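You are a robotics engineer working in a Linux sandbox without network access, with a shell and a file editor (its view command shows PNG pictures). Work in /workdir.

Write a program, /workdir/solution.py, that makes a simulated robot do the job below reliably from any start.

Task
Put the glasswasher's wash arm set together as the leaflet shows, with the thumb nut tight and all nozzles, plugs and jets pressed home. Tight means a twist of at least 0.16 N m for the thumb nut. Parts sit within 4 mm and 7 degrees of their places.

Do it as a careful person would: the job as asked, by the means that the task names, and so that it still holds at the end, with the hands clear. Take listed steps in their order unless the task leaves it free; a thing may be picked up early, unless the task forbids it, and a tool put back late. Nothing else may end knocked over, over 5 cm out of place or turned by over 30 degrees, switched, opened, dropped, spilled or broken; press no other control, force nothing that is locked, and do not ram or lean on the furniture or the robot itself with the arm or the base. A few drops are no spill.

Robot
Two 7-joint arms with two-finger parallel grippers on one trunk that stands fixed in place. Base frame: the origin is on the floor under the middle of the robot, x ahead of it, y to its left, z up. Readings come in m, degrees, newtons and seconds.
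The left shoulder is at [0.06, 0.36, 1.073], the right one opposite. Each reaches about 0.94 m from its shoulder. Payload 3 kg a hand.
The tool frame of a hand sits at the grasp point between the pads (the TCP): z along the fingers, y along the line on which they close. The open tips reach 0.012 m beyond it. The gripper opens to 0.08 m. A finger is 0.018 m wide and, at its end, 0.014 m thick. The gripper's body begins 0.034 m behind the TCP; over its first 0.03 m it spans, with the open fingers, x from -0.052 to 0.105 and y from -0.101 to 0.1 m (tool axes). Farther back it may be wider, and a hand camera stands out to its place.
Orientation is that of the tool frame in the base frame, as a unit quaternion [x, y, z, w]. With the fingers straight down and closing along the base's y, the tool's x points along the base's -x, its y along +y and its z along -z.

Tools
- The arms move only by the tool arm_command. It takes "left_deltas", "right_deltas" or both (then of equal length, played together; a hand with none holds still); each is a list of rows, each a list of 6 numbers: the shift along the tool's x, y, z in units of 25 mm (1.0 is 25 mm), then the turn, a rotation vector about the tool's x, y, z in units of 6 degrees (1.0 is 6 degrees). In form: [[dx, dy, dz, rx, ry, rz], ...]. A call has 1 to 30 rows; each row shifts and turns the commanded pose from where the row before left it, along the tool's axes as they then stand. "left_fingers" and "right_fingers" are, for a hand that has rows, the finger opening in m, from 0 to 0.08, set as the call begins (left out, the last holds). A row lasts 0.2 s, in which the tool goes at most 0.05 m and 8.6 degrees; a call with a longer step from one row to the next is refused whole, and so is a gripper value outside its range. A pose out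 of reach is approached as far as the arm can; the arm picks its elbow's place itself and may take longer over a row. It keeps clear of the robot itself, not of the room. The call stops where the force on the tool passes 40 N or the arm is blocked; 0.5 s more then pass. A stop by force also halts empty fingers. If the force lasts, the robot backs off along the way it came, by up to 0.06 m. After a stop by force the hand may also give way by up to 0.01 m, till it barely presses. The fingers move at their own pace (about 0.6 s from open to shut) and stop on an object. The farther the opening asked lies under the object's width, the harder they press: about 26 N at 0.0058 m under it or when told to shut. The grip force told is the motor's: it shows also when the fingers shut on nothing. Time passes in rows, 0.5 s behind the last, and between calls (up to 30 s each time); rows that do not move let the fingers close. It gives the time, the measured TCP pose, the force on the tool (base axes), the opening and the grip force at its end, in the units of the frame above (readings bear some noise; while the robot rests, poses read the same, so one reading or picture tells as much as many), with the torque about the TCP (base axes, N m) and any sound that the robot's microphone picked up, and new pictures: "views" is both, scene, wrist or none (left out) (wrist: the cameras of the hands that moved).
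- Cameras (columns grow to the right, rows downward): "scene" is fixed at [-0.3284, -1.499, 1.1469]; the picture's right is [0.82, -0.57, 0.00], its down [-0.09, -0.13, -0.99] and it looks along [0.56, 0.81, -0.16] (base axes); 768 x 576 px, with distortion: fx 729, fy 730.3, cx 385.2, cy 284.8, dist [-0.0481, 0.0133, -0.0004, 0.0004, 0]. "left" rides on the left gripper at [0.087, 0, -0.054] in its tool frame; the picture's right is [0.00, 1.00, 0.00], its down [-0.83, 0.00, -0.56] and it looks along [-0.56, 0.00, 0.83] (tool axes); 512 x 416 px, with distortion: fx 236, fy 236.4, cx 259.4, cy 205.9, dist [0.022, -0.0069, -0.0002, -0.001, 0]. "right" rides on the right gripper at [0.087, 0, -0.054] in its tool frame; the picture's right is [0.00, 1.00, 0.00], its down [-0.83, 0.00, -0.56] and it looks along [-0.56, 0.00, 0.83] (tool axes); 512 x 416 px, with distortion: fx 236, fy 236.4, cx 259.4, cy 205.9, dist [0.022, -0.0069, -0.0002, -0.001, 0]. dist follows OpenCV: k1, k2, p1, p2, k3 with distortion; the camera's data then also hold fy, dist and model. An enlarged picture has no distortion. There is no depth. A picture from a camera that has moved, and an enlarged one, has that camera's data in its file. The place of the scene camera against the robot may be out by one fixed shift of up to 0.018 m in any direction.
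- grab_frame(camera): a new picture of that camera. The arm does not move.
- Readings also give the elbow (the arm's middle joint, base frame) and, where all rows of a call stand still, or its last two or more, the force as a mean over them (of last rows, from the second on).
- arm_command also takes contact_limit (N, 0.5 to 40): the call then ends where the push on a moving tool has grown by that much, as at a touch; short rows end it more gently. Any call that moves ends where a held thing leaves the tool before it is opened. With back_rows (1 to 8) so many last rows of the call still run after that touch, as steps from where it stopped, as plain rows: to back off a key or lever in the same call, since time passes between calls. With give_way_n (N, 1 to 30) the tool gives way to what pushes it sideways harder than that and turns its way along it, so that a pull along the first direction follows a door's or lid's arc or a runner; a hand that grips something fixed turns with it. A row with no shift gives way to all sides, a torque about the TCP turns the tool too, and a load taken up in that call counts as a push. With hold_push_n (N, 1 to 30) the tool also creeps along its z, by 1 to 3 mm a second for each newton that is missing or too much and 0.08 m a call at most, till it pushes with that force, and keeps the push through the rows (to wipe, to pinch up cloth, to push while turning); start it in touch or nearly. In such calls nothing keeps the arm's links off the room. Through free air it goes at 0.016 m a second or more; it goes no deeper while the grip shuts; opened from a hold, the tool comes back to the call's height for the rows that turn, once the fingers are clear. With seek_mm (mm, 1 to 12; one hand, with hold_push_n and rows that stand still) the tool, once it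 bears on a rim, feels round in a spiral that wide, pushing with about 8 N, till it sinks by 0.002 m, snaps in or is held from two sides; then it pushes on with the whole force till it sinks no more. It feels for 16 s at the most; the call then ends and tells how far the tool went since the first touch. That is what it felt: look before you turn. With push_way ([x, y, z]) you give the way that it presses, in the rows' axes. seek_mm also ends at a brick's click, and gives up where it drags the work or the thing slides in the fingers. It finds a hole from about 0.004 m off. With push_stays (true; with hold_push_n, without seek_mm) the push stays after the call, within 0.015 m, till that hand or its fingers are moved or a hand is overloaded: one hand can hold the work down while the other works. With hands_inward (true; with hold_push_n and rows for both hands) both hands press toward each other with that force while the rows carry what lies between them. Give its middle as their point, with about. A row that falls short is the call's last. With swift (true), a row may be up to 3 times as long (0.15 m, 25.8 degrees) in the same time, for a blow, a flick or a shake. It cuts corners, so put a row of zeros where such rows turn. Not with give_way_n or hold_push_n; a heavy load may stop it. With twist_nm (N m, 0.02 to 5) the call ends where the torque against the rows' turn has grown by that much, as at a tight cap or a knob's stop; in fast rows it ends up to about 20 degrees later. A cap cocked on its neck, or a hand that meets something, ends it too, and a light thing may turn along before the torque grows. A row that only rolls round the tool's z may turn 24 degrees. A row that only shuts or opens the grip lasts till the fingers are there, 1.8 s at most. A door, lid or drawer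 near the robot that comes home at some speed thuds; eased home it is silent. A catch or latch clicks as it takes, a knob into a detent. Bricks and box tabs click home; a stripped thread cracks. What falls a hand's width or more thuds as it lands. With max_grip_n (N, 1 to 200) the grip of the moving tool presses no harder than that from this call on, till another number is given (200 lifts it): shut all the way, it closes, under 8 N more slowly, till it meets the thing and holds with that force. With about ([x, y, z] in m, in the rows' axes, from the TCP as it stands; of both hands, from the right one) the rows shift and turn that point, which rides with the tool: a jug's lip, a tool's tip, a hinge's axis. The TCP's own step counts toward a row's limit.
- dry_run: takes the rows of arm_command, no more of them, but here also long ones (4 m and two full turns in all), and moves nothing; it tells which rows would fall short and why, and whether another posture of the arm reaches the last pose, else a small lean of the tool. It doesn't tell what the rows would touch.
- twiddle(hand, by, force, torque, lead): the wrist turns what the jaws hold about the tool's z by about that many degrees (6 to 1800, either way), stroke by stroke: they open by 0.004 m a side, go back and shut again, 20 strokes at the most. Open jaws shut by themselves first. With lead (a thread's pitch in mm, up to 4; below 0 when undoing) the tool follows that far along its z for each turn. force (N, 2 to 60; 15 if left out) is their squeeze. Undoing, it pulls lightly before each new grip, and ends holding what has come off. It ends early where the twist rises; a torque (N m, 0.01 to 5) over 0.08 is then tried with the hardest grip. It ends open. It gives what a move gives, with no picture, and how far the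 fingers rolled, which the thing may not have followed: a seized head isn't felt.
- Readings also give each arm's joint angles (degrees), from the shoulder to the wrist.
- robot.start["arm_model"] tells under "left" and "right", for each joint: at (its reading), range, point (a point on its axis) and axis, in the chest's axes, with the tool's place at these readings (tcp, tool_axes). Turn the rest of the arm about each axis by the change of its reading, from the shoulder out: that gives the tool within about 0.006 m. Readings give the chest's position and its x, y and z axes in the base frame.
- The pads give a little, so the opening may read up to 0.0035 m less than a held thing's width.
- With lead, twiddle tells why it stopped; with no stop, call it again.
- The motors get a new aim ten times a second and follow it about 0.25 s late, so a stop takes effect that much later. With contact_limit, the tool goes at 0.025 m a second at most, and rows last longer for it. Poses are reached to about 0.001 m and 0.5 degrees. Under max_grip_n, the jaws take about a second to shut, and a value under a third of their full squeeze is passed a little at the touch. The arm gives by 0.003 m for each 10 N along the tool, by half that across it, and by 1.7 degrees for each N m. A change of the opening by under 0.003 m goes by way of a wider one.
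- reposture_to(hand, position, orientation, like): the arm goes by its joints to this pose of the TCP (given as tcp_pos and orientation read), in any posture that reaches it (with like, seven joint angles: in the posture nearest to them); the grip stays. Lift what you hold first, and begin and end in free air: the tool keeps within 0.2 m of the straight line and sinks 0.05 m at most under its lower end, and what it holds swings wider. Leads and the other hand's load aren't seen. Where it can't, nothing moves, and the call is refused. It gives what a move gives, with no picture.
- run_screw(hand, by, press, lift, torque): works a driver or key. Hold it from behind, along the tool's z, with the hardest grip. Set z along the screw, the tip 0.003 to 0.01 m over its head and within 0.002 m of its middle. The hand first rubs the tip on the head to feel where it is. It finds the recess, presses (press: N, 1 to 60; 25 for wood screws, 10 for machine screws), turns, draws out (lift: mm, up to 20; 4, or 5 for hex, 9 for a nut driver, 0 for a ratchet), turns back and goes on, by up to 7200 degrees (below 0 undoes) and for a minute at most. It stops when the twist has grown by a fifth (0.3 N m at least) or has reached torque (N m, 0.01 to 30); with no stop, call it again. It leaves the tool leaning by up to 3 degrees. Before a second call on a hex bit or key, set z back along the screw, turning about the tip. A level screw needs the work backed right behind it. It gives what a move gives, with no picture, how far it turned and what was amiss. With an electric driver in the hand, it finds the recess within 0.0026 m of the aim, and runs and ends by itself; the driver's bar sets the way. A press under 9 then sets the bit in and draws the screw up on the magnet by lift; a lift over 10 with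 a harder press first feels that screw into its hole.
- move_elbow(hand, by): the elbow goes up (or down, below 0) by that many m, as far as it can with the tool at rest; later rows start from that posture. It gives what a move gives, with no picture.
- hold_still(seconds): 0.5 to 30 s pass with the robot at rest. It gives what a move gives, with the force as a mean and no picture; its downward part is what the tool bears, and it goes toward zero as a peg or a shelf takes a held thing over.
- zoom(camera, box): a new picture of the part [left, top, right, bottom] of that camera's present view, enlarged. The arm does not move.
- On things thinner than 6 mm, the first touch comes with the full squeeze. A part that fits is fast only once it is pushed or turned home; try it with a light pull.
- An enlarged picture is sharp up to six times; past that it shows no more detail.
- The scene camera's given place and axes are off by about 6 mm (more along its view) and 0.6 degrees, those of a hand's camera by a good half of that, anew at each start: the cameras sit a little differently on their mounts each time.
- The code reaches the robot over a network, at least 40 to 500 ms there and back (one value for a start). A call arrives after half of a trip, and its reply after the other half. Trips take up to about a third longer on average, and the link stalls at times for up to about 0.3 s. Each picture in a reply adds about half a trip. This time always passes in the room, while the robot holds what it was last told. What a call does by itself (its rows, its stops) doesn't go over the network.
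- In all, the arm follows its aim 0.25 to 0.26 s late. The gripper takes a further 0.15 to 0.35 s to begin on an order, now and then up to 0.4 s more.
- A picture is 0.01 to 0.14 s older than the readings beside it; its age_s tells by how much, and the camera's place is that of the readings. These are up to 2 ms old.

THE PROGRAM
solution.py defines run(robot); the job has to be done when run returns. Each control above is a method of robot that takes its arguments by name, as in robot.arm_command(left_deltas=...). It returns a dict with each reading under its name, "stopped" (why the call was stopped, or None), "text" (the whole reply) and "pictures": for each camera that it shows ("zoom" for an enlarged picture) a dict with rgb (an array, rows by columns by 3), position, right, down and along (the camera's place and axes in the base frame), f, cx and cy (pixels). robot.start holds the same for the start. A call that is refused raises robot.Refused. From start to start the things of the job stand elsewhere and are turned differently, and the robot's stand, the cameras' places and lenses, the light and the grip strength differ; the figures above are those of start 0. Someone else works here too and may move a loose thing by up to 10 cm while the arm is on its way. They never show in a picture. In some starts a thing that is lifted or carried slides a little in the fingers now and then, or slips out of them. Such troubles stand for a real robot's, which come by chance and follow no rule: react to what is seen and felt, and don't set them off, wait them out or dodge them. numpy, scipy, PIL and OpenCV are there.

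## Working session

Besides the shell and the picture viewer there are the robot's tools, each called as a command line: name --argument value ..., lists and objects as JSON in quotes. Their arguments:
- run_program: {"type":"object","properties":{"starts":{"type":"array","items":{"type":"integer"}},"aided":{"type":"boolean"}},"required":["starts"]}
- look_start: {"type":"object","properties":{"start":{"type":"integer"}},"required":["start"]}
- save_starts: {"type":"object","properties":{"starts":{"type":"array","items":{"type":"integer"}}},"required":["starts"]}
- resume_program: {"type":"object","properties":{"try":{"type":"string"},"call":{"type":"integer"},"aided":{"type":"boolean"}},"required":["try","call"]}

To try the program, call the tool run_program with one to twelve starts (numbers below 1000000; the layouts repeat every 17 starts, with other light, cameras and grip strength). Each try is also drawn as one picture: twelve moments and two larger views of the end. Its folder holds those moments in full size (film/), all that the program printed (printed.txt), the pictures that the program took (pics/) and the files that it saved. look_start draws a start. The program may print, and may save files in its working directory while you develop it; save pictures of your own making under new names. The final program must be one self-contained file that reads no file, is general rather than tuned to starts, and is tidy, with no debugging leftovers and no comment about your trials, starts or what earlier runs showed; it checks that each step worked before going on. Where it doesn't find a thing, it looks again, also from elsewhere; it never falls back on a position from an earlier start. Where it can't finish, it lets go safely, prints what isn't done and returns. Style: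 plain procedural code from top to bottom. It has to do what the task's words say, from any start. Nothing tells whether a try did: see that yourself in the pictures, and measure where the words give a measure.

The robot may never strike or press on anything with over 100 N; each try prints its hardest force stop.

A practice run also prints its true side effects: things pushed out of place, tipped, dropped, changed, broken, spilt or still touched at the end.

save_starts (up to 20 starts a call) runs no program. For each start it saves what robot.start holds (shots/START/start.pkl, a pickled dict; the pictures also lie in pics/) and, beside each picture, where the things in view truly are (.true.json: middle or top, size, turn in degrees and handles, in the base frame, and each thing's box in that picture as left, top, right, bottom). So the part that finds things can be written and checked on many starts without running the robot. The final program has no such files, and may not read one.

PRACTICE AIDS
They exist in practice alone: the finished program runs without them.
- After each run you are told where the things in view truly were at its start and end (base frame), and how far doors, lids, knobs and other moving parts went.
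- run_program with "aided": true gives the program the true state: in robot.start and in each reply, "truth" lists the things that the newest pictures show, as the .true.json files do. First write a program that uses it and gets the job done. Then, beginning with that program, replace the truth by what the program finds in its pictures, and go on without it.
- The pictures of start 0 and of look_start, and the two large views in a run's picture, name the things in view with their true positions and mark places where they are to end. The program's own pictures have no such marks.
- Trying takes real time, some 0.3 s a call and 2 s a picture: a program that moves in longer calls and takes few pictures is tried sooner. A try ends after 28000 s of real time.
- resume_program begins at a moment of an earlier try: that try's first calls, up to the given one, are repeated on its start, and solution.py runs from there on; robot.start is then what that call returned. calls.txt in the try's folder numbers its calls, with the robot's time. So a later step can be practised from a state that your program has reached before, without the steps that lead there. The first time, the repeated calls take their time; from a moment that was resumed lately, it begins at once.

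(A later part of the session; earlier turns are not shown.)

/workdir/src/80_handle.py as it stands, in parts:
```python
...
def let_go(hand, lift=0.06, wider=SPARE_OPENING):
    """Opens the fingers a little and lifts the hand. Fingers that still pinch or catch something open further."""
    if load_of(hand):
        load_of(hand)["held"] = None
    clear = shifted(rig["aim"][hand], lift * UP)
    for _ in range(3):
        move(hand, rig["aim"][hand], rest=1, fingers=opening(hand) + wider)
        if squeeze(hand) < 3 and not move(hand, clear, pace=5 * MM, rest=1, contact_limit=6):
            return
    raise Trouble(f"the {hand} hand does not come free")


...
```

run_program --starts '[13,47,64,81,98,132]' --aided true

```text
start 13: the program ran to its end; ended at 348 s after 218 calls; force stops 0; side effects: none; picture: runs/024_start13/film.png
truly, at the start (base frame, m): spindle hub middle [0.606, 0.101, 0.787], turned 173.0 degrees; intake strainer middle [0.453, 0.103, 0.75], turned 90.0 degrees; bearing ring middle [0.428, 0.029, 0.744], turned -52.0 degrees; bearing ring middle [0.554, 0.247, 0.748], turned 70.0 degrees; wash arm middle [0.603, 0.507, 0.764], turned 13.0 degrees; rinse arm middle [0.363, 0.284, 0.751], turned 90.0 degrees; thumb nut middle [0.575, 0.315, 0.758], turned -94.0 degrees; wash nozzle middle [0.616, -0.449, 0.752], turned -47.0 degrees; wash nozzle middle [0.534, -0.049, 0.752], turned 92.0 degrees; wash nozzle middle [0.519, -0.012, 0.752], turned -157.0 degrees; wash nozzle middle [0.412, -0.07, 0.752], turned 37.0 degrees; wash nozzle middle [0.555, -0.207, 0.756], turned -141.0 degrees; wash nozzle middle [0.78, -0.229, 0.747], turned 116.0 degrees; flushing plug middle [0.401, -0.313, 0.755], turned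 -145.0 degrees; flushing plug middle [0.676, -0.457, 0.751], turned -115.0 degrees; rinse jet middle [0.566, -0.313, 0.755], turned 130.0 degrees
truly, at the end (base frame, m): spindle hub middle [0.606, 0.101, 0.787], turned 173.0 degrees; intake strainer middle [0.453, 0.103, 0.75], turned 90.0 degrees; bearing ring middle [0.428, 0.029, 0.744], turned -52.0 degrees; bearing ring middle [0.554, 0.247, 0.748], turned 70.0 degrees; wash arm middle [0.602, 0.508, 0.764], turned 13.0 degrees; rinse arm middle [0.832, 0.446, 0.747], turned -120.0 degrees; thumb nut middle [0.575, 0.315, 0.758], turned -94.0 degrees; wash nozzle middle [0.616, -0.449, 0.752], turned -47.0 degrees; wash nozzle middle [0.534, -0.049, 0.752], turned 92.0 degrees; wash nozzle middle [0.519, -0.012, 0.752], turned -157.0 degrees; wash nozzle middle [0.412, -0.07, 0.752], turned 37.0 degrees; wash nozzle middle [0.555, -0.207, 0.756], turned -141.0 degrees; wash nozzle middle [0.78, -0.229, 0.747], turned 116.0 degrees; flushing plug middle [0.401, -0.313, 0.755], turned -145.0 degrees; flushing plug middle [0.676, -0.457, 0.751], turned -115.0 degrees; rinse jet middle [0.566, -0.313, 0.755], turned 130.0 degrees
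Trouble: the rinse arm is not where it was.
Not fitted: 1 x wash arm, 1 x rinse arm, 1 x strainer, 6 x nozzle, 2 x plug, 4 x jet, 1 x nut, 2 x ring.

start 47: the program ran to its end; ended at 251 s after 161 calls; force stops 0; side effects: none; picture: runs/024_start47/film.png
truly, at the start (base frame, m): spindle hub middle [0.606, 0.101, 0.787], turned 173.0 degrees; intake strainer middle [0.453, 0.103, 0.75], turned 90.0 degrees; bearing ring middle [0.428, 0.029, 0.744], turned -52.0 degrees; bearing ring middle [0.554, 0.247, 0.748], turned 70.0 degrees; wash arm middle [0.603, 0.507, 0.764], turned 13.0 degrees; rinse arm middle [0.363, 0.284, 0.751], turned 90.0 degrees; thumb nut middle [0.575, 0.315, 0.758], turned -94.0 degrees; wash nozzle middle [0.616, -0.449, 0.752], turned -47.0 degrees; wash nozzle middle [0.534, -0.049, 0.752], turned 92.0 degrees; wash nozzle middle [0.519, -0.012, 0.752], turned -157.0 degrees; wash nozzle middle [0.412, -0.07, 0.752], turned 37.0 degrees; wash nozzle middle [0.555, -0.207, 0.756], turned -141.0 degrees; wash nozzle middle [0.78, -0.229, 0.747], turned 116.0 degrees; flushing plug middle [0.401, -0.313, 0.755], turned -145.0 degrees; flushing plug middle [0.676, -0.457, 0.751], turned -115.0 degrees; rinse jet middle [0.566, -0.313, 0.755], turned 130.0 degrees
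truly, at the end (base frame, m): spindle hub middle [0.606, 0.101, 0.787], turned 173.0 degrees; intake strainer middle [0.453, 0.103, 0.75], turned 90.0 degrees; bearing ring middle [0.428, 0.029, 0.744], turned -52.0 degrees; bearing ring middle [0.554, 0.247, 0.748], turned 70.0 degrees; wash arm middle [0.603, 0.507, 0.764], turned 13.0 degrees; rinse arm middle [0.827, 0.525, 0.747], turned 60.0 degrees; thumb nut middle [0.575, 0.315, 0.758], turned -94.0 degrees; wash nozzle middle [0.616, -0.449, 0.752], turned -47.0 degrees; wash nozzle middle [0.534, -0.049, 0.752], turned 92.0 degrees; wash nozzle middle [0.519, -0.012, 0.752], turned -157.0 degrees; wash nozzle middle [0.412, -0.07, 0.752], turned 37.0 degrees; wash nozzle middle [0.555, -0.207, 0.756], turned -141.0 degrees; wash nozzle middle [0.78, -0.229, 0.747], turned 116.0 degrees; flushing plug middle [0.401, -0.313, 0.755], turned -145.0 degrees; flushing plug middle [0.676, -0.457, 0.751], turned -115.0 degrees; rinse jet middle [0.566, -0.313, 0.755], turned 130.0 degrees
Trouble: the rinse arm has slipped out of the fingers.
Trouble: the rinse arm is not where it was.
Not fitted: 1 x wash arm, 1 x rinse arm, 1 x strainer, 6 x nozzle, 2 x plug, 4 x jet, 1 x nut, 2 x ring.

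start 64: the program ran to its end; ended at 271 s after 160 calls; force stops 0; side effects: none; picture: runs/024_start64/film.png
truly, at the start (base frame, m): spindle hub middle [0.606, 0.101, 0.787], turned 173.0 degrees; intake strainer middle [0.453, 0.103, 0.75], turned 90.0 degrees; bearing ring middle [0.428, 0.029, 0.744], turned -52.0 degrees; bearing ring middle [0.554, 0.247, 0.748], turned 70.0 degrees; wash arm middle [0.603, 0.507, 0.764], turned 13.0 degrees; thumb nut middle [0.575, 0.315, 0.758], turned -94.0 degrees; wash nozzle middle [0.616, -0.449, 0.752], turned -47.0 degrees; wash nozzle middle [0.534, -0.049, 0.752], turned 92.0 degrees; wash nozzle middle [0.519, -0.012, 0.752], turned -157.0 degrees; wash nozzle middle [0.412, -0.07, 0.752], turned 37.0 degrees; wash nozzle middle [0.555, -0.207, 0.756], turned -141.0 degrees; wash nozzle middle [0.78, -0.229, 0.747], turned 116.0 degrees; flushing plug middle [0.401, -0.313, 0.755], turned -145.0 degrees; flushing plug middle [0.676, -0.457, 0.751], turned -115.0 degrees; rinse jet middle [0.566, -0.313, 0.755], turned 130.0 degrees; rinse jet middle [0.596, -0.286, 0.755], turned 3.0 degrees
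truly, at the end (base frame, m): spindle hub middle [0.606, 0.101, 0.787], turned 173.0 degrees; intake strainer middle [0.453, 0.103, 0.75], turned 90.0 degrees; bearing ring middle [0.428, 0.029, 0.744], turned -52.0 degrees; bearing ring middle [0.554, 0.247, 0.748], turned 70.0 degrees; wash arm middle [0.603, 0.507, 0.764], turned 13.0 degrees; rinse arm middle [0.807, 0.474, 0.747], turned 90.0 degrees; thumb nut middle [0.575, 0.315, 0.758], turned -94.0 degrees; wash nozzle middle [0.616, -0.449, 0.752], turned -47.0 degrees; wash nozzle middle [0.534, -0.049, 0.752], turned 92.0 degrees; wash nozzle middle [0.519, -0.012, 0.752], turned -157.0 degrees; wash nozzle middle [0.412, -0.07, 0.752], turned 37.0 degrees; wash nozzle middle [0.555, -0.207, 0.756], turned -141.0 degrees; wash nozzle middle [0.78, -0.229, 0.747], turned 116.0 degrees; flushing plug middle [0.401, -0.313, 0.755], turned -145.0 degrees; flushing plug middle [0.676, -0.457, 0.751], turned -115.0 degrees; rinse jet middle [0.566, -0.313, 0.755], turned 130.0 degrees
Trouble: the fingers met something on their way down.
Trouble: the rinse arm is not where it was.
Not fitted: 1 x wash arm, 1 x rinse arm, 1 x strainer, 6 x nozzle, 2 x plug, 4 x jet, 1 x nut, 2 x ring.

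start 81: the program ran to its end; ended at 365 s after 194 calls; force stops 0; side effects: none; picture: runs/024_start81/film.png
truly, at the start (base frame, m): spindle hub middle [0.606, 0.101, 0.787], turned 173.0 degrees; intake strainer middle [0.453, 0.103, 0.75], turned 90.0 degrees; bearing ring middle [0.428, 0.029, 0.744], turned -52.0 degrees; bearing ring middle [0.554, 0.247, 0.748], turned 70.0 degrees; wash arm middle [0.603, 0.507, 0.764], turned 13.0 degrees; rinse arm middle [0.363, 0.284, 0.751], turned 90.0 degrees; thumb nut middle [0.575, 0.315, 0.758], turned -94.0 degrees; wash nozzle middle [0.616, -0.449, 0.752], turned -47.0 degrees; wash nozzle middle [0.534, -0.049, 0.752], turned 92.0 degrees; wash nozzle middle [0.519, -0.012, 0.752], turned -157.0 degrees; wash nozzle middle [0.412, -0.07, 0.752], turned 37.0 degrees; wash nozzle middle [0.555, -0.207, 0.756], turned -141.0 degrees; wash nozzle middle [0.78, -0.229, 0.747], turned 116.0 degrees; flushing plug middle [0.401, -0.313, 0.755], turned -145.0 degrees; flushing plug middle [0.676, -0.457, 0.751], turned -115.0 degrees; rinse jet middle [0.566, -0.313, 0.755], turned 130.0 degrees
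truly, at the end (base frame, m): spindle hub middle [0.606, 0.101, 0.787], turned 173.0 degrees; intake strainer middle [0.453, 0.103, 0.75], turned 90.0 degrees; bearing ring middle [0.428, 0.029, 0.744], turned -52.0 degrees; bearing ring middle [0.554, 0.247, 0.748], turned 70.0 degrees; wash arm middle [0.602, 0.508, 0.764], turned 13.0 degrees; rinse arm middle [0.831, 0.448, 0.747], turned -120.0 degrees; thumb nut middle [0.575, 0.315, 0.758], turned -94.0 degrees; wash nozzle middle [0.616, -0.449, 0.752], turned -47.0 degrees; wash nozzle middle [0.534, -0.049, 0.752], turned 92.0 degrees; wash nozzle middle [0.519, -0.012, 0.752], turned -157.0 degrees; wash nozzle middle [0.412, -0.07, 0.752], turned 37.0 degrees; wash nozzle middle [0.555, -0.207, 0.756], turned -141.0 degrees; wash nozzle middle [0.78, -0.229, 0.747], turned 116.0 degrees; flushing plug middle [0.401, -0.313, 0.755], turned -145.0 degrees; flushing plug middle [0.676, -0.457, 0.751], turned -115.0 degrees; rinse jet middle [0.566, -0.313, 0.755], turned 130.0 degrees
Trouble: the rinse arm has slipped out of the fingers.
Not fitted: 1 x wash arm, 1 x rinse arm, 1 x strainer, 6 x nozzle, 2 x plug, 4 x jet, 1 x nut, 2 x ring.

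start 98: the program ran to its end; ended at 263 s after 130 calls; force stops 0; side effects: none; picture: runs/024_start98/film.png
truly, at the start (base frame, m): spindle hub middle [0.606, 0.101, 0.787], turned 173.0 degrees; intake strainer middle [0.453, 0.103, 0.75], turned 90.0 degrees; bearing ring middle [0.428, 0.029, 0.744], turned -52.0 degrees; bearing ring middle [0.554, 0.247, 0.748], turned 70.0 degrees; wash arm middle [0.602, 0.508, 0.764], turned 13.0 degrees; thumb nut middle [0.575, 0.315, 0.758], turned -94.0 degrees; wash nozzle middle [0.616, -0.448, 0.752], turned -47.0 degrees; wash nozzle middle [0.534, -0.049, 0.752], turned 92.0 degrees; wash nozzle middle [0.519, -0.012, 0.752], turned -157.0 degrees; wash nozzle middle [0.412, -0.07, 0.752], turned 37.0 degrees; wash nozzle middle [0.555, -0.207, 0.756], turned -141.0 degrees; wash nozzle middle [0.78, -0.229, 0.747], turned 116.0 degrees; flushing plug middle [0.402, -0.313, 0.755], turned -145.0 degrees; flushing plug middle [0.677, -0.457, 0.751], turned -115.0 degrees; rinse jet middle [0.566, -0.313, 0.755], turned 130.0 degrees; rinse jet middle [0.596, -0.286, 0.755], turned 3.0 degrees
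truly, at the end (base frame, m): spindle hub middle [0.606, 0.101, 0.787], turned 173.0 degrees; intake strainer middle [0.453, 0.103, 0.75], turned 90.0 degrees; bearing ring middle [0.428, 0.029, 0.744], turned -52.0 degrees; bearing ring middle [0.554, 0.247, 0.748], turned 70.0 degrees; wash arm middle [0.602, 0.508, 0.764], turned 13.0 degrees; rinse arm middle [0.832, 0.468, 0.751], turned -66.0 degrees; thumb nut middle [0.575, 0.315, 0.758], turned -94.0 degrees; wash nozzle middle [0.616, -0.448, 0.752], turned -47.0 degrees; wash nozzle middle [0.534, -0.049, 0.752], turned 92.0 degrees; wash nozzle middle [0.519, -0.012, 0.752], turned -157.0 degrees; wash nozzle middle [0.412, -0.07, 0.752], turned 37.0 degrees; wash nozzle middle [0.555, -0.207, 0.756], turned -141.0 degrees; wash nozzle middle [0.78, -0.229, 0.747], turned 116.0 degrees; flushing plug middle [0.402, -0.313, 0.755], turned -145.0 degrees; flushing plug middle [0.677, -0.457, 0.751], turned -115.0 degrees; rinse jet middle [0.566, -0.313, 0.755], turned 130.0 degrees
Not fitted: 1 x wash arm, 1 x rinse arm, 1 x strainer, 6 x nozzle, 2 x plug, 4 x jet, 1 x nut, 2 x ring.

start 132: the program ran to its end; ended at 202 s after 121 calls; force stops 0; side effects: none; picture: runs/024_start132/film.png
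truly, at the start (base frame, m): spindle hub middle [0.606, 0.101, 0.787], turned 173.0 degrees; intake strainer middle [0.453, 0.103, 0.75], turned 90.0 degrees; bearing ring middle [0.428, 0.029, 0.744], turned -52.0 degrees; bearing ring middle [0.554, 0.247, 0.748], turned 70.0 degrees; wash arm middle [0.602, 0.508, 0.764], turned 13.0 degrees; rinse arm middle [0.363, 0.284, 0.751], turned 90.0 degrees; thumb nut middle [0.575, 0.315, 0.758], turned -94.0 degrees; wash nozzle middle [0.616, -0.448, 0.752], turned -47.0 degrees; wash nozzle middle [0.534, -0.049, 0.752], turned 92.0 degrees; wash nozzle middle [0.519, -0.012, 0.752], turned -157.0 degrees; wash nozzle middle [0.412, -0.07, 0.752], turned 37.0 degrees; wash nozzle middle [0.555, -0.207, 0.756], turned -141.0 degrees; wash nozzle middle [0.78, -0.229, 0.747], turned 116.0 degrees; flushing plug middle [0.402, -0.313, 0.755], turned -145.0 degrees; flushing plug middle [0.677, -0.457, 0.751], turned -115.0 degrees; rinse jet middle [0.566, -0.313, 0.755], turned 130.0 degrees
truly, at the end (base frame, m): spindle hub middle [0.606, 0.101, 0.787], turned 173.0 degrees; intake strainer middle [0.453, 0.103, 0.75], turned 90.0 degrees; bearing ring middle [0.428, 0.029, 0.744], turned -52.0 degrees; bearing ring middle [0.554, 0.247, 0.748], turned 70.0 degrees; wash arm middle [0.601, 0.509, 0.764], turned 13.0 degrees; rinse arm middle [0.805, 0.475, 0.747], turned -90.0 degrees; thumb nut middle [0.575, 0.315, 0.758], turned -94.0 degrees; wash nozzle middle [0.616, -0.448, 0.752], turned -47.0 degrees; wash nozzle middle [0.534, -0.049, 0.752], turned 92.0 degrees; wash nozzle middle [0.519, -0.012, 0.752], turned -157.0 degrees; wash nozzle middle [0.412, -0.07, 0.752], turned 37.0 degrees;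 wash nozzle middle [0.555, -0.207, 0.756], turned -141.0 degrees; wash nozzle middle [0.78, -0.229, 0.747], turned 116.0 degrees; flushing plug middle [0.402, -0.313, 0.755], turned -145.0 degrees; flushing plug middle [0.677, -0.457, 0.751], turned -115.0 degrees; rinse jet middle [0.566, -0.313, 0.755], turned 130.0 degrees
Not fitted: 1 x wash arm, 1 x rinse arm, 1 x strainer, 6 x nozzle, 2 x plug, 4 x jet, 1 x nut, 2 x ring.
```

```bash
cd /workdir; for s in 13 47 64 81 98 132; do echo == $s; grep -n "> ease_over\|> inspect_side\|> put_down\|TROUBLE\|FLAT\|> take\|< examine\|> survey" runs/024_start$s/log.txt | cut -c1-130 | tail -n +2; done
```

```text
== 13
47:> inspect_side <rinse arm [355.6, 282.3, 754.1]>
82:> take left <rinse arm [369.4, 275.7, 752.3]> P[361.9, 215.8, 767.4]z[0.0, 0.0, -1.0]y89.5
86: < examine True 0.1s
92: < examine True 0.1s
96:> put_down left
100: > ease_over left P[855.3, 454.3, 767.9]z[0.423, -0.238, -0.875]y-120.0
109:> take left <rinse arm [820.9, 403.4, 740.3]> P[805.7, 377.5, 755.3]z[0.0, -0.0, -1.0]y59.7
115: < examine False 0.2s
116:> inspect_side <rinse arm [820.9, 403.4, 740.3]>
151:> take left <rinse arm [825.1, 390.6, 751.6]> P[817.0, 360.9, 766.6]z[0.0, 0.0, -1.0]y61.6
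155: < examine True 0.1s
161: < examine True 0.1s
165:> put_down left
169: > ease_over left P[841.6, 440.0, 767.3]z[0.421, 0.241, -0.875]y120.0
178:> take left <rinse arm [821.3, 466.4, 740.3]> P[836.3, 440.4, 755.3]z[0.0, 0.0, -1.0]y120.0
184: < examine False 0.2s
185:> inspect_side <rinse arm [821.3, 466.4, 740.3]>
218: !! TROUBLE inspect_side the rinse arm is not where it was
221:> survey
324:> take left <rinse arm [829.2, 467.0, 747.3]> P[803.7, 521.7, 759.5]z[0.0, 0.0, -1.0]y120.0
331: < examine False 0.2s
332:> inspect_side <rinse arm [823.8, 464.1, 751.6]>
367:> take left <rinse arm [829.4, 472.4, 751.8]> P[805.3, 527.7, 766.8]z[0.0, 0.0, -1.0]y120.2
371: < examine True 0.1s
377: < examine True 0.1s
381:> put_down left
385: > ease_over left P[855.1, 451.5, 765.3]z[0.424, -0.235, -0.875]y60.0
394:> take left <rinse arm [820.9, 403.4, 740.3]> P[805.8, 377.5, 755.3]z[-0.0, 0.0, -1.0]y59.8
400: < examine False 0.2s
401:> inspect_side <rinse arm [820.9, 403.4, 740.3]>
436:> take left <rinse arm [831.4, 400.9, 752.1]> P[823.2, 371.2, 767.1]z[0.0, 0.0, -1.0]y61.3
440: < examine True 0.1s
446: < examine True 0.1s
450:> put_down left
454: > ease_over left P[840.9, 441.5, 767.0]z[0.42, 0.242, -0.875]y120.0
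463:> take left <rinse arm [821.3, 466.4, 740.3]> P[836.2, 440.4, 755.3]z[0.0, 0.0, -1.0]y119.9
467: < examine True 0.1s
473: < examine True 0.2s
477:FLAT IN HAND
478:> put_down left
== 47
47:> inspect_side <rinse arm [353.3, 283.9, 751.7]>
82:> take left <rinse arm [369.6, 289.4, 751.1]> P[362.6, 289.4, 766.0]z[0.0, 0.0, -1.0]y89.5
86: < examine True 0.1s
92: < examine True 0.1s
96:> put_down left
100: > ease_over left P[503.2, 581.8, 766.6]z[-0.007, -0.485, -0.875]y-180.0
109:> take left <rinse arm [503.1, 586.4, 740.1]> P[533.1, 586.5, 755.1]z[-0.0, 0.0, -1.0]y-179.8
113: < examine True 0.1s
119: < examine True 0.2s
123:FLAT IN HAND
124:> put_down left
127: !! TROUBLE put_down the rinse arm has slipped out of the fingers
130:> survey
199:> take left <rinse arm [509.4, 573.5, 741.6]> P[539.1, 569.3, 756.7]z[0.001, -0.012, -1.0]y171.7
206: < examine False 0.2s
207:> inspect_side <rinse arm [509.4, 573.5, 741.6]>
240: !! TROUBLE inspect_side the rinse arm is not where it was
243:> survey
279:> take left <rinse arm [588.9, 607.2, 742.6]> P[618.7, 602.9, 757.3]z[-0.02, -0.065, -0.998]y170.0
284: < examine True 0.1s
290: < examine True 0.2s
294:FLAT IN HAND
295:> put_down left
== 64
47:> inspect_side <rinse arm [357.6, 283.3, 748.9]>
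82:> take left <rinse arm [369.6, 283.6, 752.7]> P[362.6, 283.6, 767.7]z[0.0, 0.0, -1.0]y89.5
86: < examine True 0.1s
91: !! TROUBLE take the fingers met something on their way down
94:> survey
129:> inspect_side <rinse arm [377.9, 372.2, 749.6]>
165:> take left <rinse arm [377.9, 371.7, 753.0]> P[370.9, 371.7, 767.9]z[0.0, 0.0, -1.0]y89.5
169: < examine True 0.1s
175: < examine True 0.1s
179:> put_down left
183: > ease_over left P[509.1, 582.2, 766.5]z[0.002, -0.485, -0.875]y-180.0
192:> take left <rinse arm [507.7, 587.0, 740.3]> P[537.7, 587.0, 755.3]z[0.0, 0.0, -1.0]y179.9
198: < examine False 0.2s
199:> inspect_side <rinse arm [507.7, 587.0, 740.3]>
232: !! TROUBLE inspect_side the rinse arm is not where it was
235:> survey
270:> inspect_side <rinse arm [569.3, 568.6, 751.4]>
306:> take left <rinse arm [567.4, 583.3, 752.5]> P[566.8, 576.3, 767.5]z[0.0, 0.0, -1.0]y175.4
310: < examine True 0.1s
316: < examine True 0.1s
320:> put_down left
324: > ease_over left P[558.2, 607.8, 768.0]z[-0.011, -0.485, -0.875]y-180.0
333:> take left <rinse arm [557.7, 611.8, 740.3]> P[587.7, 611.9, 755.3]z[-0.0, 0.0, -1.0]y-179.7
337: < examine True 0.1s
343: < examine True 0.2s
347:FLAT IN HAND
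348:> put_down left
== 81
47:> inspect_side <rinse arm [354.0, 283.0, 752.1]>
82:> take left <rinse arm [369.8, 274.4, 750.0]> P[362.3, 214.5, 765.0]z[0.0, 0.0, -1.0]y89.5
86: < examine True 0.1s
94: < examine True 0.1s
102:> take left <rinse arm [354.5, 273.9, 749.8]> P[346.9, 214.0, 765.0]z[0.0, 0.0, -1.0]y89.5
106: < examine True 0.1s
112: < examine True 0.1s
116:> put_down left
120: > ease_over left P[852.0, 453.2, 767.8]z[0.422, -0.239, -0.875]y-120.0
129:> take left <rinse arm [818.8, 404.8, 740.5]> P[803.7, 379.0, 755.5]z[0.0, 0.0, -1.0]y59.7
135: < examine False 0.2s
136:> inspect_side <rinse arm [818.8, 404.8, 740.5]>
171:> take left <rinse arm [827.5, 392.1, 750.4]> P[818.3, 362.7, 765.1]z[0.0, 0.0, -1.0]y59.5
175: < examine True 0.1s
181: < examine True 0.1s
185:> put_down left
189: > ease_over left P[836.9, 445.5, 767.2]z[0.418, 0.246, -0.875]y120.0
198:> take left <rinse arm [818.7, 467.8, 740.5]> P[833.7, 441.9, 755.5]z[0.0, -0.0, -1.0]y120.1
204: < examine False 0.2s
205:> inspect_side <rinse arm [818.7, 467.8, 740.5]>
240:> take left <rinse arm [833.0, 462.6, 750.4]> P[809.6, 518.3, 765.2]z[0.0, 0.0, -1.0]y119.4
244: < examine True 0.1s
250: < examine True 0.1s
254: !! TROUBLE take the rinse arm has slipped out of the fingers
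257:> survey
294:> take left <rinse arm [827.2, 471.8, 745.4]> P[819.8, 501.3, 758.4]z[0.0, 0.0, -1.0]y113.8
301: < examine False 0.2s
302:> inspect_side <rinse arm [822.7, 469.8, 750.6]>
337:> take left <rinse arm [829.3, 479.1, 750.4]> P[823.9, 509.4, 765.2]z[0.0, 0.0, -1.0]y113.3
341: < examine True 0.1s
347: < examine True 0.1s
351:> put_down left
355: > ease_over left P[838.3, 528.6, 766.3]z[0.422, -0.239, -0.875]y60.0
364:> take left <rinse arm [818.7, 504.8, 740.5]> P[803.6, 478.9, 755.5]z[-0.0, 0.0, -1.0]y59.8
370: < examine False 0.2s
373:> take left <rinse arm [825.7, 499.5, 743.7]> P[822.3, 501.4, 758.1]z[0.122, -0.066, -0.99]y61.5
379: < examine False 0.2s
382:> take left <rinse arm [833.1, 494.9, 748.9]> P[827.1, 498.1, 760.9]z[0.123, -0.066, -0.99]y61.8
388: < examine False 0.2s
389:> inspect_side <rinse arm [832.2, 495.4, 751.5]>
423:> take left <rinse arm [816.7, 503.8, 751.4]> P[808.7, 474.0, 766.5]z[0.0, 0.0, -1.0]y61.8
427: < examine True 0.1s
433: < examine True 0.1s
437:> put_down left
441: > ease_over left P[836.7, 444.6, 767.9]z[0.419, 0.244, -0.875]y120.0
450:> take left <rinse arm [818.7, 467.8, 740.5]> P[833.7, 441.8, 755.5]z[-0.0, -0.0, -1.0]y119.9
454: < examine True 0.1s
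460: < examine True 0.1s
464:FLAT IN HAND
465:> put_down left
== 98
48:> take left <rinse arm [356.2, 281.9, 747.3]> P[359.3, 251.8, 761.6]z[-0.221, 0.012, -0.975]y89.5
54: < examine False 0.2s
55:> inspect_side <rinse arm [356.2, 281.9, 747.3]>
90:> take left <rinse arm [370.0, 277.4, 750.6]> P[362.5, 217.5, 765.8]z[0.0, 0.0, -1.0]y89.5
94: < examine True 0.1s
100: < examine True 0.1s
104:> put_down left
108: > ease_over left P[853.4, 451.7, 765.4]z[0.419, -0.244, -0.875]y-120.0
117:> take left <rinse arm [820.1, 404.5, 740.4]> P[805.1, 378.5, 755.4]z[-0.0, 0.0, -1.0]y60.1
123: < examine False 0.2s
124:> inspect_side <rinse arm [820.1, 404.5, 740.4]>
159:> take left <rinse arm [826.6, 396.0, 750.2]> P[818.3, 366.3, 765.4]z[0.0, 0.0, -1.0]y61.2
163: < examine True 0.1s
169: < examine True 0.1s
173:> put_down left
177: > ease_over left P[838.6, 444.5, 767.1]z[0.417, 0.247, -0.875]y120.0
186:> take left <rinse arm [820.3, 467.6, 740.4]> P[835.2, 441.5, 755.4]z[-0.0, -0.0, -1.0]y119.8
192: < examine False 0.2s
193:> inspect_side <rinse arm [820.3, 467.6, 740.4]>
228:> take left <rinse arm [830.5, 478.8, 750.7]> P[806.7, 534.3, 765.6]z[0.0, 0.0, -1.0]y119.8
232: < examine True 0.1s
238: < examine True 0.1s
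242:> put_down left
246: > ease_over left P[854.3, 553.9, 766.5]z[0.42, -0.242, -0.875]y60.0
255:> take left <rinse arm [820.4, 504.6, 740.4]> P[805.4, 478.6, 755.4]z[-0.0, 0.0, -1.0]y60.0
261: < examine False 0.2s
262:> inspect_side <rinse arm [820.4, 504.6, 740.4]>
296:> take left <rinse arm [823.3, 503.5, 751.3]> P[802.3, 446.9, 768.1]z[0.0, 0.0, -1.0]y63.0
300: < examine True 0.1s
306: < examine True 0.1s
310:> put_down left
314: > ease_over left P[854.0, 416.9, 767.0]z[0.41, 0.259, -0.874]y120.0
== 132
47:> inspect_side <rinse arm [354.2, 284.5, 751.3]>
82:> take left <rinse arm [370.3, 290.0, 750.9]> P[362.9, 230.1, 765.9]z[0.0, 0.0, -1.0]y89.6
86: < examine True 0.1s
92: < examine True 0.1s
96:> put_down left
100: > ease_over left P[853.5, 454.9, 766.1]z[0.421, -0.24, -0.875]y-120.0
109:> take left <rinse arm [819.7, 406.2, 740.1]> P[804.7, 380.2, 755.1]z[0.0, -0.0, -1.0]y59.9
115: < examine False 0.2s
116:> inspect_side <rinse arm [819.7, 406.2, 740.1]>
151:> take left <rinse arm [827.5, 407.2, 750.8]> P[820.0, 377.3, 765.6]z[0.0, 0.0, -1.0]y62.7
155: < examine True 0.1s
161: < examine True 0.1s
165:> put_down left
169: > ease_over left P[838.0, 446.8, 767.0]z[0.423, 0.237, -0.875]y120.0
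178:> take left <rinse arm [819.8, 469.1, 740.1]> P[834.9, 443.2, 755.1]z[-0.0, 0.0, -1.0]y120.3
184: < examine False 0.2s
185:> inspect_side <rinse arm [819.8, 469.1, 740.1]>
220:> take left <rinse arm [827.9, 482.8, 751.0]> P[804.1, 538.3, 766.1]z[0.0, 0.0, -1.0]y119.9
224: < examine True 0.1s
230: < examine True 0.1s
234:> put_down left
238: > ease_over left P[853.6, 556.1, 766.9]z[0.418, -0.245, -0.875]y60.0
247:> take left <rinse arm [819.8, 506.2, 740.1]> P[804.9, 480.1, 755.1]z[0.0, -0.0, -1.0]y60.2
251: < examine True 0.1s
257: < examine True 0.1s
261:FLAT IN HAND
262:> put_down left
```

```bash
cd /workdir; for s in 13 47 64 132; do echo == $s; grep -A7 "> ease_over" runs/024_start$s/log.txt | grep -v let_go | sed 's/ q\[.*\]//; s/t=[0-9.]* *//; s/contact_limit=6//' | cut -c1-125; done
```

```text
== 13
 > ease_over left P[855.3, 454.3, 767.9]z[0.423, -0.238, -0.875]y-120.0
  #54 n=9  | l p[855.6, 452.7, 768.2] F[0.4, -0.1, 1.7] T[-0.21, 0.11, 0.08] w13.6 g22.2 
  #55 n=1 fingers=0.0176 | l p[855.6, 452.6, 768.4] F[-0.5, -0.2, 2.3] T[-0.08, -0.01, 0.01] w18.2 g0.8 
  #56 n=11  | l p[847.5, 457.7, 770.9] F[-0.2, 0.4, -0.3] T[0.01, 0.02, -0.02] w17.8 g0.1 
  #57 n=6  fingers=0.026 | l p[838.3, 463.4, 775.8] F[0.8, -0.3, -0.4] T[-0.02, 0.0, 0.01] w25.9 g0.1 
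  #58 n=2 fingers=0.0349 | l p[838.3, 463.5, 775.8] F[-0.3, -0.7, -0.2] T[0.0, -0.02, 0.01] w35.0 g0.1 
  #59 n=13  | l p[838.7, 463.0, 835.3] F[0.1, -0.4, 0.5] T[-0.02, 0.02, 0.0] w35.0 g0.0 
--
 > ease_over left P[841.6, 440.0, 767.3]z[0.421, 0.241, -0.875]y120.0
  #77 n=10  | l p[840.2, 439.2, 768.2] F[0.7, 0.6, -1.7] T[-0.06, -0.01, 0.03] w13.8 g22.6 
  #78 n=1 fingers=0.0178 | l p[840.7, 439.1, 768.5] F[0.0, 0.0, 0.8] T[0.01, -0.02, -0.01] w17.9 g0.1 
  #79 n=11  | l p[833.3, 434.3, 771.2] F[0.1, 0.5, -0.1] T[-0.02, -0.03, 0.0] w17.8 g0.0 
  #80 n=6  fingers=0.026 | l p[825.6, 430.1, 776.0] F[0.4, -0.6, 0.3] T[-0.03, 0.01, 0.01] w25.6 g0.0 
  #81 n=2 fingers=0.0346 | l p[825.0, 430.4, 776.0] F[0.6, 0.4, 0.6] T[-0.03, 0.01, -0.02] w35.0 g0.1 
  #82 n=14  | l p[825.1, 430.4, 835.1] F[-0.1, -0.7, -0.1] T[0.0, 0.06, 0.0] w35.0 g0.1 
--
 > ease_over left P[855.1, 451.5, 765.3]z[0.424, -0.235, -0.875]y60.0
  #174 n=10  | l p[856.2, 451.3, 765.9] F[-0.1, 0.1, -1.9] T[0.06, 0.02, -0.01] w13.9 g22.1 
  #175 n=1 fingers=0.0179 | l p[856.6, 451.5, 768.4] F[0.2, 0.3, 3.6] T[-0.09, -0.02, 0.0] w18.2 g1.0 
  #176 n=11  | l p[854.9, 452.3, 768.3] F[0.2, 0.5, 1.1] T[-0.01, -0.02, 0.01] w18.0 g0.0 stopped in row 3 (left hand): the f
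  #177 n=10  fingers=0.026 | l p[840.1, 461.2, 773.4] F[0.2, -0.3, 1.2] T[0.01, -0.03, 0.0] w25.6 g0.0 
  #178 n=2 fingers=0.0346 | l p[840.2, 461.1, 773.3] F[0.1, -0.6, -0.8] T[0.01, 0.03, -0.02] w34.7 g0.1 
  #179 n=14  | l p[839.6, 461.4, 833.4] F[0.1, -0.6, 0.1] T[0.0, -0.03, 0.03] w34.7 g0.1 
--
 > ease_over left P[840.9, 441.5, 767.0]z[0.42, 0.242, -0.875]y120.0
  #197 n=9  | l p[839.4, 441.5, 766.8] F[-0.2, -0.1, 1.4] T[-0.13, -0.06, 0.03] w13.8 g21.6 
  #198 n=1 fingers=0.0178 | l p[839.6, 441.6, 765.8] F[-0.8, 0.1, 0.0] T[-0.01, 0.0, -0.03] w17.8 g0.1 
  #199 n=11  | l p[832.5, 437.1, 770.0] F[1.0, 0.5, -1.1] T[0.0, 0.03, -0.01] w17.8 g0.1 
  #200 n=6  fingers=0.026 | l p[822.5, 431.7, 774.9] F[-0.7, 0.1, -0.1] T[0.03, 0.03, -0.02] w25.7 g0.1 
  #201 n=2 fingers=0.0347 | l p[822.7, 432.3, 774.7] F[-0.1, -0.5, 0.1] T[0.03, -0.01, 0.0] w35.0 g0.0 
  #202 n=14  | l p[822.9, 432.7, 835.0] F[0.3, 0.5, 0.0] T[-0.01, 0.03, 0.03] w35.0 g0.1 
== 47
 > ease_over left P[503.2, 581.8, 766.6]z[-0.007, -0.485, -0.875]y-180.0
  #54 n=9  | l p[502.7, 582.0, 768.4] F[-0.2, -0.3, 1.2] T[0.0, -0.18, -0.03] w14.0 g38.0 
  #55 n=1 fingers=0.018 | l p[502.7, 581.8, 767.5] F[-0.8, 0.1, -0.3] T[-0.02, 0.02, -0.03] w17.5 g0.0 
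  #56 n=11  | l p[502.5, 590.8, 770.0] F[0.2, -0.2, -0.2] T[-0.02, 0.03, -0.02] w17.5 g0.1 
  #57 n=6  fingers=0.026 | l p[502.5, 601.2, 776.6] F[0.5, -0.9, -0.3] T[0.0, 0.01, 0.02] w25.8 g0.1 
  #58 n=2 fingers=0.0348 | l p[502.5, 601.2, 776.6] F[-0.3, -0.2, -0.2] T[0.0, 0.02, 0.02] w34.5 g0.0 
  #59 n=13  | l p[502.8, 600.8, 835.1] F[0.3, -1.2, 0.3] T[0.04, -0.02, 0.02] w34.5 g0.1 
== 64
 > ease_over left P[509.1, 582.2, 766.5]z[0.002, -0.485, -0.875]y-180.0
  #88 n=10  | l p[509.3, 582.5, 766.9] F[1.0, -1.0, 0.7] T[0.01, 0.1, 0.04] w13.6 g38.7 
  #89 n=1 fingers=0.0176 | l p[509.2, 582.3, 767.0] F[0.1, -0.7, 0.5] T[0.02, -0.02, -0.08] w17.8 g0.2 
  #90 n=11  | l p[508.2, 590.5, 769.9] F[0.0, -0.7, -0.4] T[-0.01, -0.02, 0.01] w17.7 g0.1 
  #91 n=6  fingers=0.026 | l p[507.9, 601.0, 774.6] F[0.4, 0.1, 0.9] T[0.01, -0.01, 0.02] w25.9 g0.1 
  #92 n=2 fingers=0.0349 | l p[507.9, 601.0, 774.6] F[-0.1, 0.6, 0.4] T[-0.01, 0.01, 0.02] w34.9 g0.0 
  #93 n=13  | l p[508.5, 600.8, 834.9] F[0.7, 0.4, 0.0] T[0.01, -0.01, 0.02] w34.9 g0.1 
--
 > ease_over left P[558.2, 607.8, 768.0]z[-0.011, -0.485, -0.875]y-180.0
  #139 n=10  | l p[558.2, 607.3, 769.6] F[-0.2, -0.6, -0.9] T[0.04, 0.0, -0.02] w13.8 g37.8 
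  #140 n=1 fingers=0.0178 | l p[558.2, 607.3, 769.7] F[-0.2, 0.2, 0.6] T[0.02, 0.03, -0.02] w17.6 g0.4 
  #141 n=11  | l p[558.5, 615.4, 771.1] F[0.4, -0.5, -1.1] T[0.01, -0.04, 0.01] w17.6 g0.0 
  #142 n=6  fingers=0.026 | l p[558.5, 625.3, 776.9] F[-0.3, -0.2, 1.0] T[0.0, 0.02, -0.02] w25.9 g0.1 
  #143 n=2 fingers=0.0349 | l p[558.5, 625.2, 776.9] F[0.0, 0.6, -0.3] T[0.0, -0.02, -0.05] w34.8 g0.1 
  #144 n=13  | l p[558.6, 626.0, 836.6] F[0.1, -0.4, 1.4] T[0.01, -0.02, 0.02] w34.8 g0.0 
== 132
 > ease_over left P[853.5, 454.9, 766.1]z[0.421, -0.24, -0.875]y-120.0
  #54 n=9  | l p[852.9, 456.7, 765.9] F[-0.1, 0.2, -2.0] T[0.1, -0.03, 0.03] w14.0 g22.0 
  #55 n=1 fingers=0.018 | l p[853.3, 456.7, 768.2] F[-0.2, -1.4, 3.3] T[-0.03, -0.05, 0.01] w18.6 g1.2 
  #56 n=11  | l p[845.4, 460.6, 768.4] F[-0.4, 0.1, -0.3] T[-0.04, 0.03, 0.02] w17.8 g0.5 
  #57 n=6  fingers=0.026 | l p[836.8, 466.1, 773.3] F[0.1, -0.4, -0.2] T[0.0, 0.01, -0.01] w25.9 g0.2 
  #58 n=2 fingers=0.0349 | l p[836.6, 466.1, 773.1] F[-0.5, -0.9, -0.2] T[0.04, 0.01, -0.01] w35.1 g0.0 
  #59 n=14  | l p[836.8, 466.2, 834.0] F[-0.2, 0.6, 0.7] T[-0.02, 0.01, 0.04] w35.1 g0.0 
--
 > ease_over left P[838.0, 446.8, 767.0]z[0.423, 0.237, -0.875]y120.0
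  #77 n=9  | l p[837.6, 446.9, 766.7] F[-0.6, -0.5, -2.5] T[-0.09, 0.0, -0.02] w13.8 g22.3 
  #78 n=1 fingers=0.0178 | l p[837.9, 447.3, 768.0] F[0.7, 1.1, 2.8] T[0.03, -0.02, 0.0] w18.2 g0.7 
  #79 n=11  | l p[830.0, 442.6, 769.2] F[-0.4, 0.8, -0.5] T[-0.01, -0.01, -0.02] w18.0 g0.0 
  #80 n=6  fingers=0.026 | l p[821.8, 437.0, 774.2] F[0.1, -0.3, -0.5] T[-0.02, 0.03, 0.01] w25.9 g0.0 
  #81 n=2 fingers=0.0349 | l p[820.8, 437.5, 774.3] F[0.6, 0.2, 0.5] T[-0.01, 0.0, 0.04] w34.9 g0.1 
  #82 n=14  | l p[821.6, 438.0, 835.1] F[0.2, -0.7, 0.2] T[0.01, 0.01, -0.02] w34.9 g0.0 
--
 > ease_over left P[853.6, 556.1, 766.9]z[0.418, -0.245, -0.875]y60.0
  #100 n=9  | l p[853.8, 555.8, 767.5] F[-0.6, 0.2, -2.3] T[0.1, -0.04, 0.04] w14.0 g21.8 
  #101 n=1 fingers=0.018 | l p[853.9, 555.7, 767.7] F[0.2, 0.0, -0.2] T[0.01, -0.02, 0.02] w17.8 g0.7 
  #102 n=11  | l p[846.3, 560.3, 769.9] F[0.9, -0.6, 0.0] T[0.0, -0.02, -0.01] w17.7 g0.1 
  #103 n=6  fingers=0.026 | l p[837.1, 565.2, 774.5] F[-0.4, 0.4, 0.5] T[0.04, 0.01, 0.01] w25.9 g0.1 
  #104 n=2 fingers=0.0349 | l p[837.2, 565.2, 774.5] F[0.3, -0.3, 1.0] T[0.03, 0.02, 0.0] w34.9 g0.1 
  #105 n=13  | l p[837.2, 565.3, 835.0] F[-0.2, 0.1, 0.3] T[-0.02, 0.02, 0.02] w34.9 g0.2 
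```

```bash
cd /workdir; cp -r src dev/src_run024; grep -n "laying_lean\|TIPPING" src/* dev/psim.py; grep -n "def pinch" -A5 src/*; grep -n "def hand_rotation" -A5 src/*; grep -n "def on_its_side" -A4 src/*; grep -n "def free_spots" -A18 src/*; grep -n "def effort" -A22 src/*; grep -n "hand_rotation([^)]*,[^)]*,[^)]*)" src/* | grep -v "pinch\|def "; grep -n "def fit_to_mount" -A14 src/*; grep -A3 "> ease_over" runs/024_start132/log.txt | cut -c1-40
```

```text
src/70_plan.py:12:TIPPING_ROLL = 29
src/70_plan.py:296:def laying_lean(thing):
src/70_plan.py:303:        roll = -TIPPING_ROLL * np.sign(axes[1, 2]) * (abs(axes[1, 2]) > 0.82)
src/70_plan.py:322:    pitch, roll, upward = laying_lean(thing)
src/80_handle.py:252:    if laying_lean(thing)[1]:
src/70_plan.py:30:def pinch(over, rotation, tips):
src/70_plan.py-31-    """The tool pose with the middle of the pads over this point and the fingertips' lowest corner at this height."""
src/70_plan.py-32-    middle = tips + 9 * MM * (abs(rotation[2, 0]) + abs(rotation[2, 2]))
src/70_plan.py-33-    return pose(np.array([over[0], over[1], middle]) - 3 * MM * rotation[:, 2], rotation)
src/70_plan.py-34-
src/70_plan.py-35-
src/10_base.py:100:def hand_rotation(yaw=0, pitch=0, roll=0):
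src/10_base.py-101-    """Fingers down. Yaw is the way the camera faces, and pitch lifts its gaze."""
src/10_base.py-102-    return turn(UP, yaw) @ FINGERS_DOWN @ turn([0, 1, 0], -pitch) @ turn([1, 0, 0], roll)
src/10_base.py-103-
src/10_base.py-104-
src/70_plan.py:21:def on_its_side(thing):
src/70_plan.py-22-    return thing["kind"] in ARMS and abs(roll_of(thing["place"])) > 55
src/70_plan.py-23-
src/70_plan.py-24-
src/70_plan.py-25-def span(thing, tool):
src/65_survey.py:154:def free_spots(near):
src/65_survey.py-155-    """Spots on the table and trays, as (cost, point). Roomy ones near this point and far from the edge come first."""
src/65_survey.py-156-    xs, ys = np.meshgrid(np.arange(-0.15, 0.3, 0.025), np.arange(-0.55, 0.56, 0.025))
src/65_survey.py-157-    spots = apply(bench["station"], np.column_stack([xs.ravel(), ys.ravel(), np.zeros(xs.size)]))
src/65_survey.py-158-    spots[:, 2] = floor_at(spots)
src/65_survey.py-159-    rooms = KDTree(obstacles()[:, :2]).query(spots[:, :2])[0]
src/65_survey.py-160-    costs = 4 * np.clip(1 - rooms / 0.07, 0, 1) ** 2 + 2 * np.linalg.norm(spots - near, axis=1)
src/65_survey.py-161-    costs += 1.5 * (~on_table(spots, 0.13) & (spots[:, 2] == bench["table"]))
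src/65_survey.py-162-    for hub in things_of("hub"):
src/65_survey.py-163-        costs += 30 * np.clip(0.21 - np.linalg.norm(spots - hub["place"][:3, 3], axis=1), 0, 1)
src/65_survey.py-164-    return sorted(zip(costs[rooms > 0.03], spots[rooms > 0.03]), key=first)
src/65_survey.py-165-
src/65_survey.py-166-
src/65_survey.py-167-def feel_height(hand, tool, leeway):
src/65_survey.py-168-    """Lowers the fingertips until they touch, and lifts them again. Returns how far above this pose that was."""
src/65_survey.py-169-    move(hand, shifted(tool, -leeway * UP), pace=1 * MM, contact_limit=3)
src/65_survey.py-170-    if force(hand)[2] < 1.5:
src/65_survey.py-171-        move(hand, shifted(tool, -leeway * UP), pace=1 * MM, contact_limit=3)
src/65_survey.py-172-    height = (tcp(hand) - tool)[2, 3]
src/50_room.py:212:def effort(hand, tool, width, points, bound=np.inf, load=None):
src/50_room.py-213-    """A cost for coming down to this pose from above. The reckoning ends once it passes the bound."""
src/50_room.py-214-    cost = strain(hand, tool)
src/50_room.py-215-    for lift, share in ((0, 1), (0.025, 0.2), (0.06, 0.2)):
src/50_room.py-216-        if cost >= bound:
src/50_room.py-217-            return np.inf
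src/50_room.py-218-        body, fingers = clearances(shifted(tool, lift * UP), width, points, load)
src/50_room.py-219-        cost += share * (crowding(body, 12 * MM) + crowding(fingers, 5 * MM))
src/50_room.py-220-    return cost
src/50_room.py-221-
src/50_room.py-222-
src/50_room.py-223-def easiest(hand, tools, width, points, bound=np.inf):
src/50_room.py-224-    """The tool pose of the least effort among these, as (effort, pose)."""
src/50_room.py-225-    best = (np.inf, None)
src/50_room.py-226-    for tool in sorted(tools, key=lambda tool: strain(hand, tool)):
src/50_room.py-227-        best = min(best, (effort(hand, tool, width, points, min(best[0], bound)), tool), key=first)
src/50_room.py-228-    return best
src/50_room.py-229-
src/50_room.py-230-
src/50_room.py-231-def spare_reach(hand, tool):
src/50_room.py-232-    """How far this pose is within the arm's reach. Below zero it is outside."""
src/50_room.py-233-    length = stretch(hand, tool)
src/50_room.py-234-    return min(0.717 - length, length - 0.18, (wrist_bend(hand, tool) + 28) * MM)
src/70_plan.py:328:            rotation = hand_rotation(yaw, pitch, roll)
src/70_plan.py:176:def fit_to_mount(thing):
src/70_plan.py-177-    """Whether a part is held square enough to be brought to its seat."""
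src/70_plan.py-178-    kind, axes = thing["kind"], thing["in hand"][:3, :3]
src/70_plan.py-179-    if thing.get("askew") or (kind in ARMS and abs(axes[1, 2]) > np.sin(np.radians(5))):
src/70_plan.py-180-        return False
src/70_plan.py-181-    return angle_between(axes[:, 2], -UP) < (4 if kind == "nut" else 68 if kind in PEGS else 50)
src/70_plan.py-182-
src/70_plan.py-183-
src/70_plan.py-184-def best_seat(hand, thing, points, bound=np.inf):
src/70_plan.py-185-    """The easiest seat for a part held like this, as (cost, what it goes on, the part's pose there)."""
src/70_plan.py-186-    kind, grip = thing["kind"], inverse(thing["in hand"])
src/70_plan.py-187-    sideways = angle_between(thing["in hand"][:3, 2], -UP) > 40
src/70_plan.py-188-    options = []
src/70_plan.py-189-    for cost, base, seat in open_seats(kind, sideways) if fit_to_mount(thing) else ():
src/70_plan.py-190-        lift = 0.013 if kind == "nut" else 3.5 * MM if sideways and kind in PEGS else release_lift(thing, seat)
 > ease_over left P[853.5, 454.9, 766.1]
  #54 t=80.8  n=9 contact_limit=6 | l p[
  #55 t=82.3  n=1 fingers=0.018 | l p[85
  #56 t=85.2  n=11 contact_limit=6 | l p
--
 > ease_over left P[838.0, 446.8, 767.0]
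  #77 t=125.6  n=9 contact_limit=6 | l p
  #78 t=126.8  n=1 fingers=0.0178 | l p[
  #79 t=129.6  n=11 contact_limit=6 | l 
--
 > ease_over left P[853.6, 556.1, 766.9]
  #100 t=164.7  n=9 contact_limit=6 | l 
  #101 t=165.9  n=1 fingers=0.018 | l p[
  #102 t=168.7  n=11 contact_limit=6 | l
```

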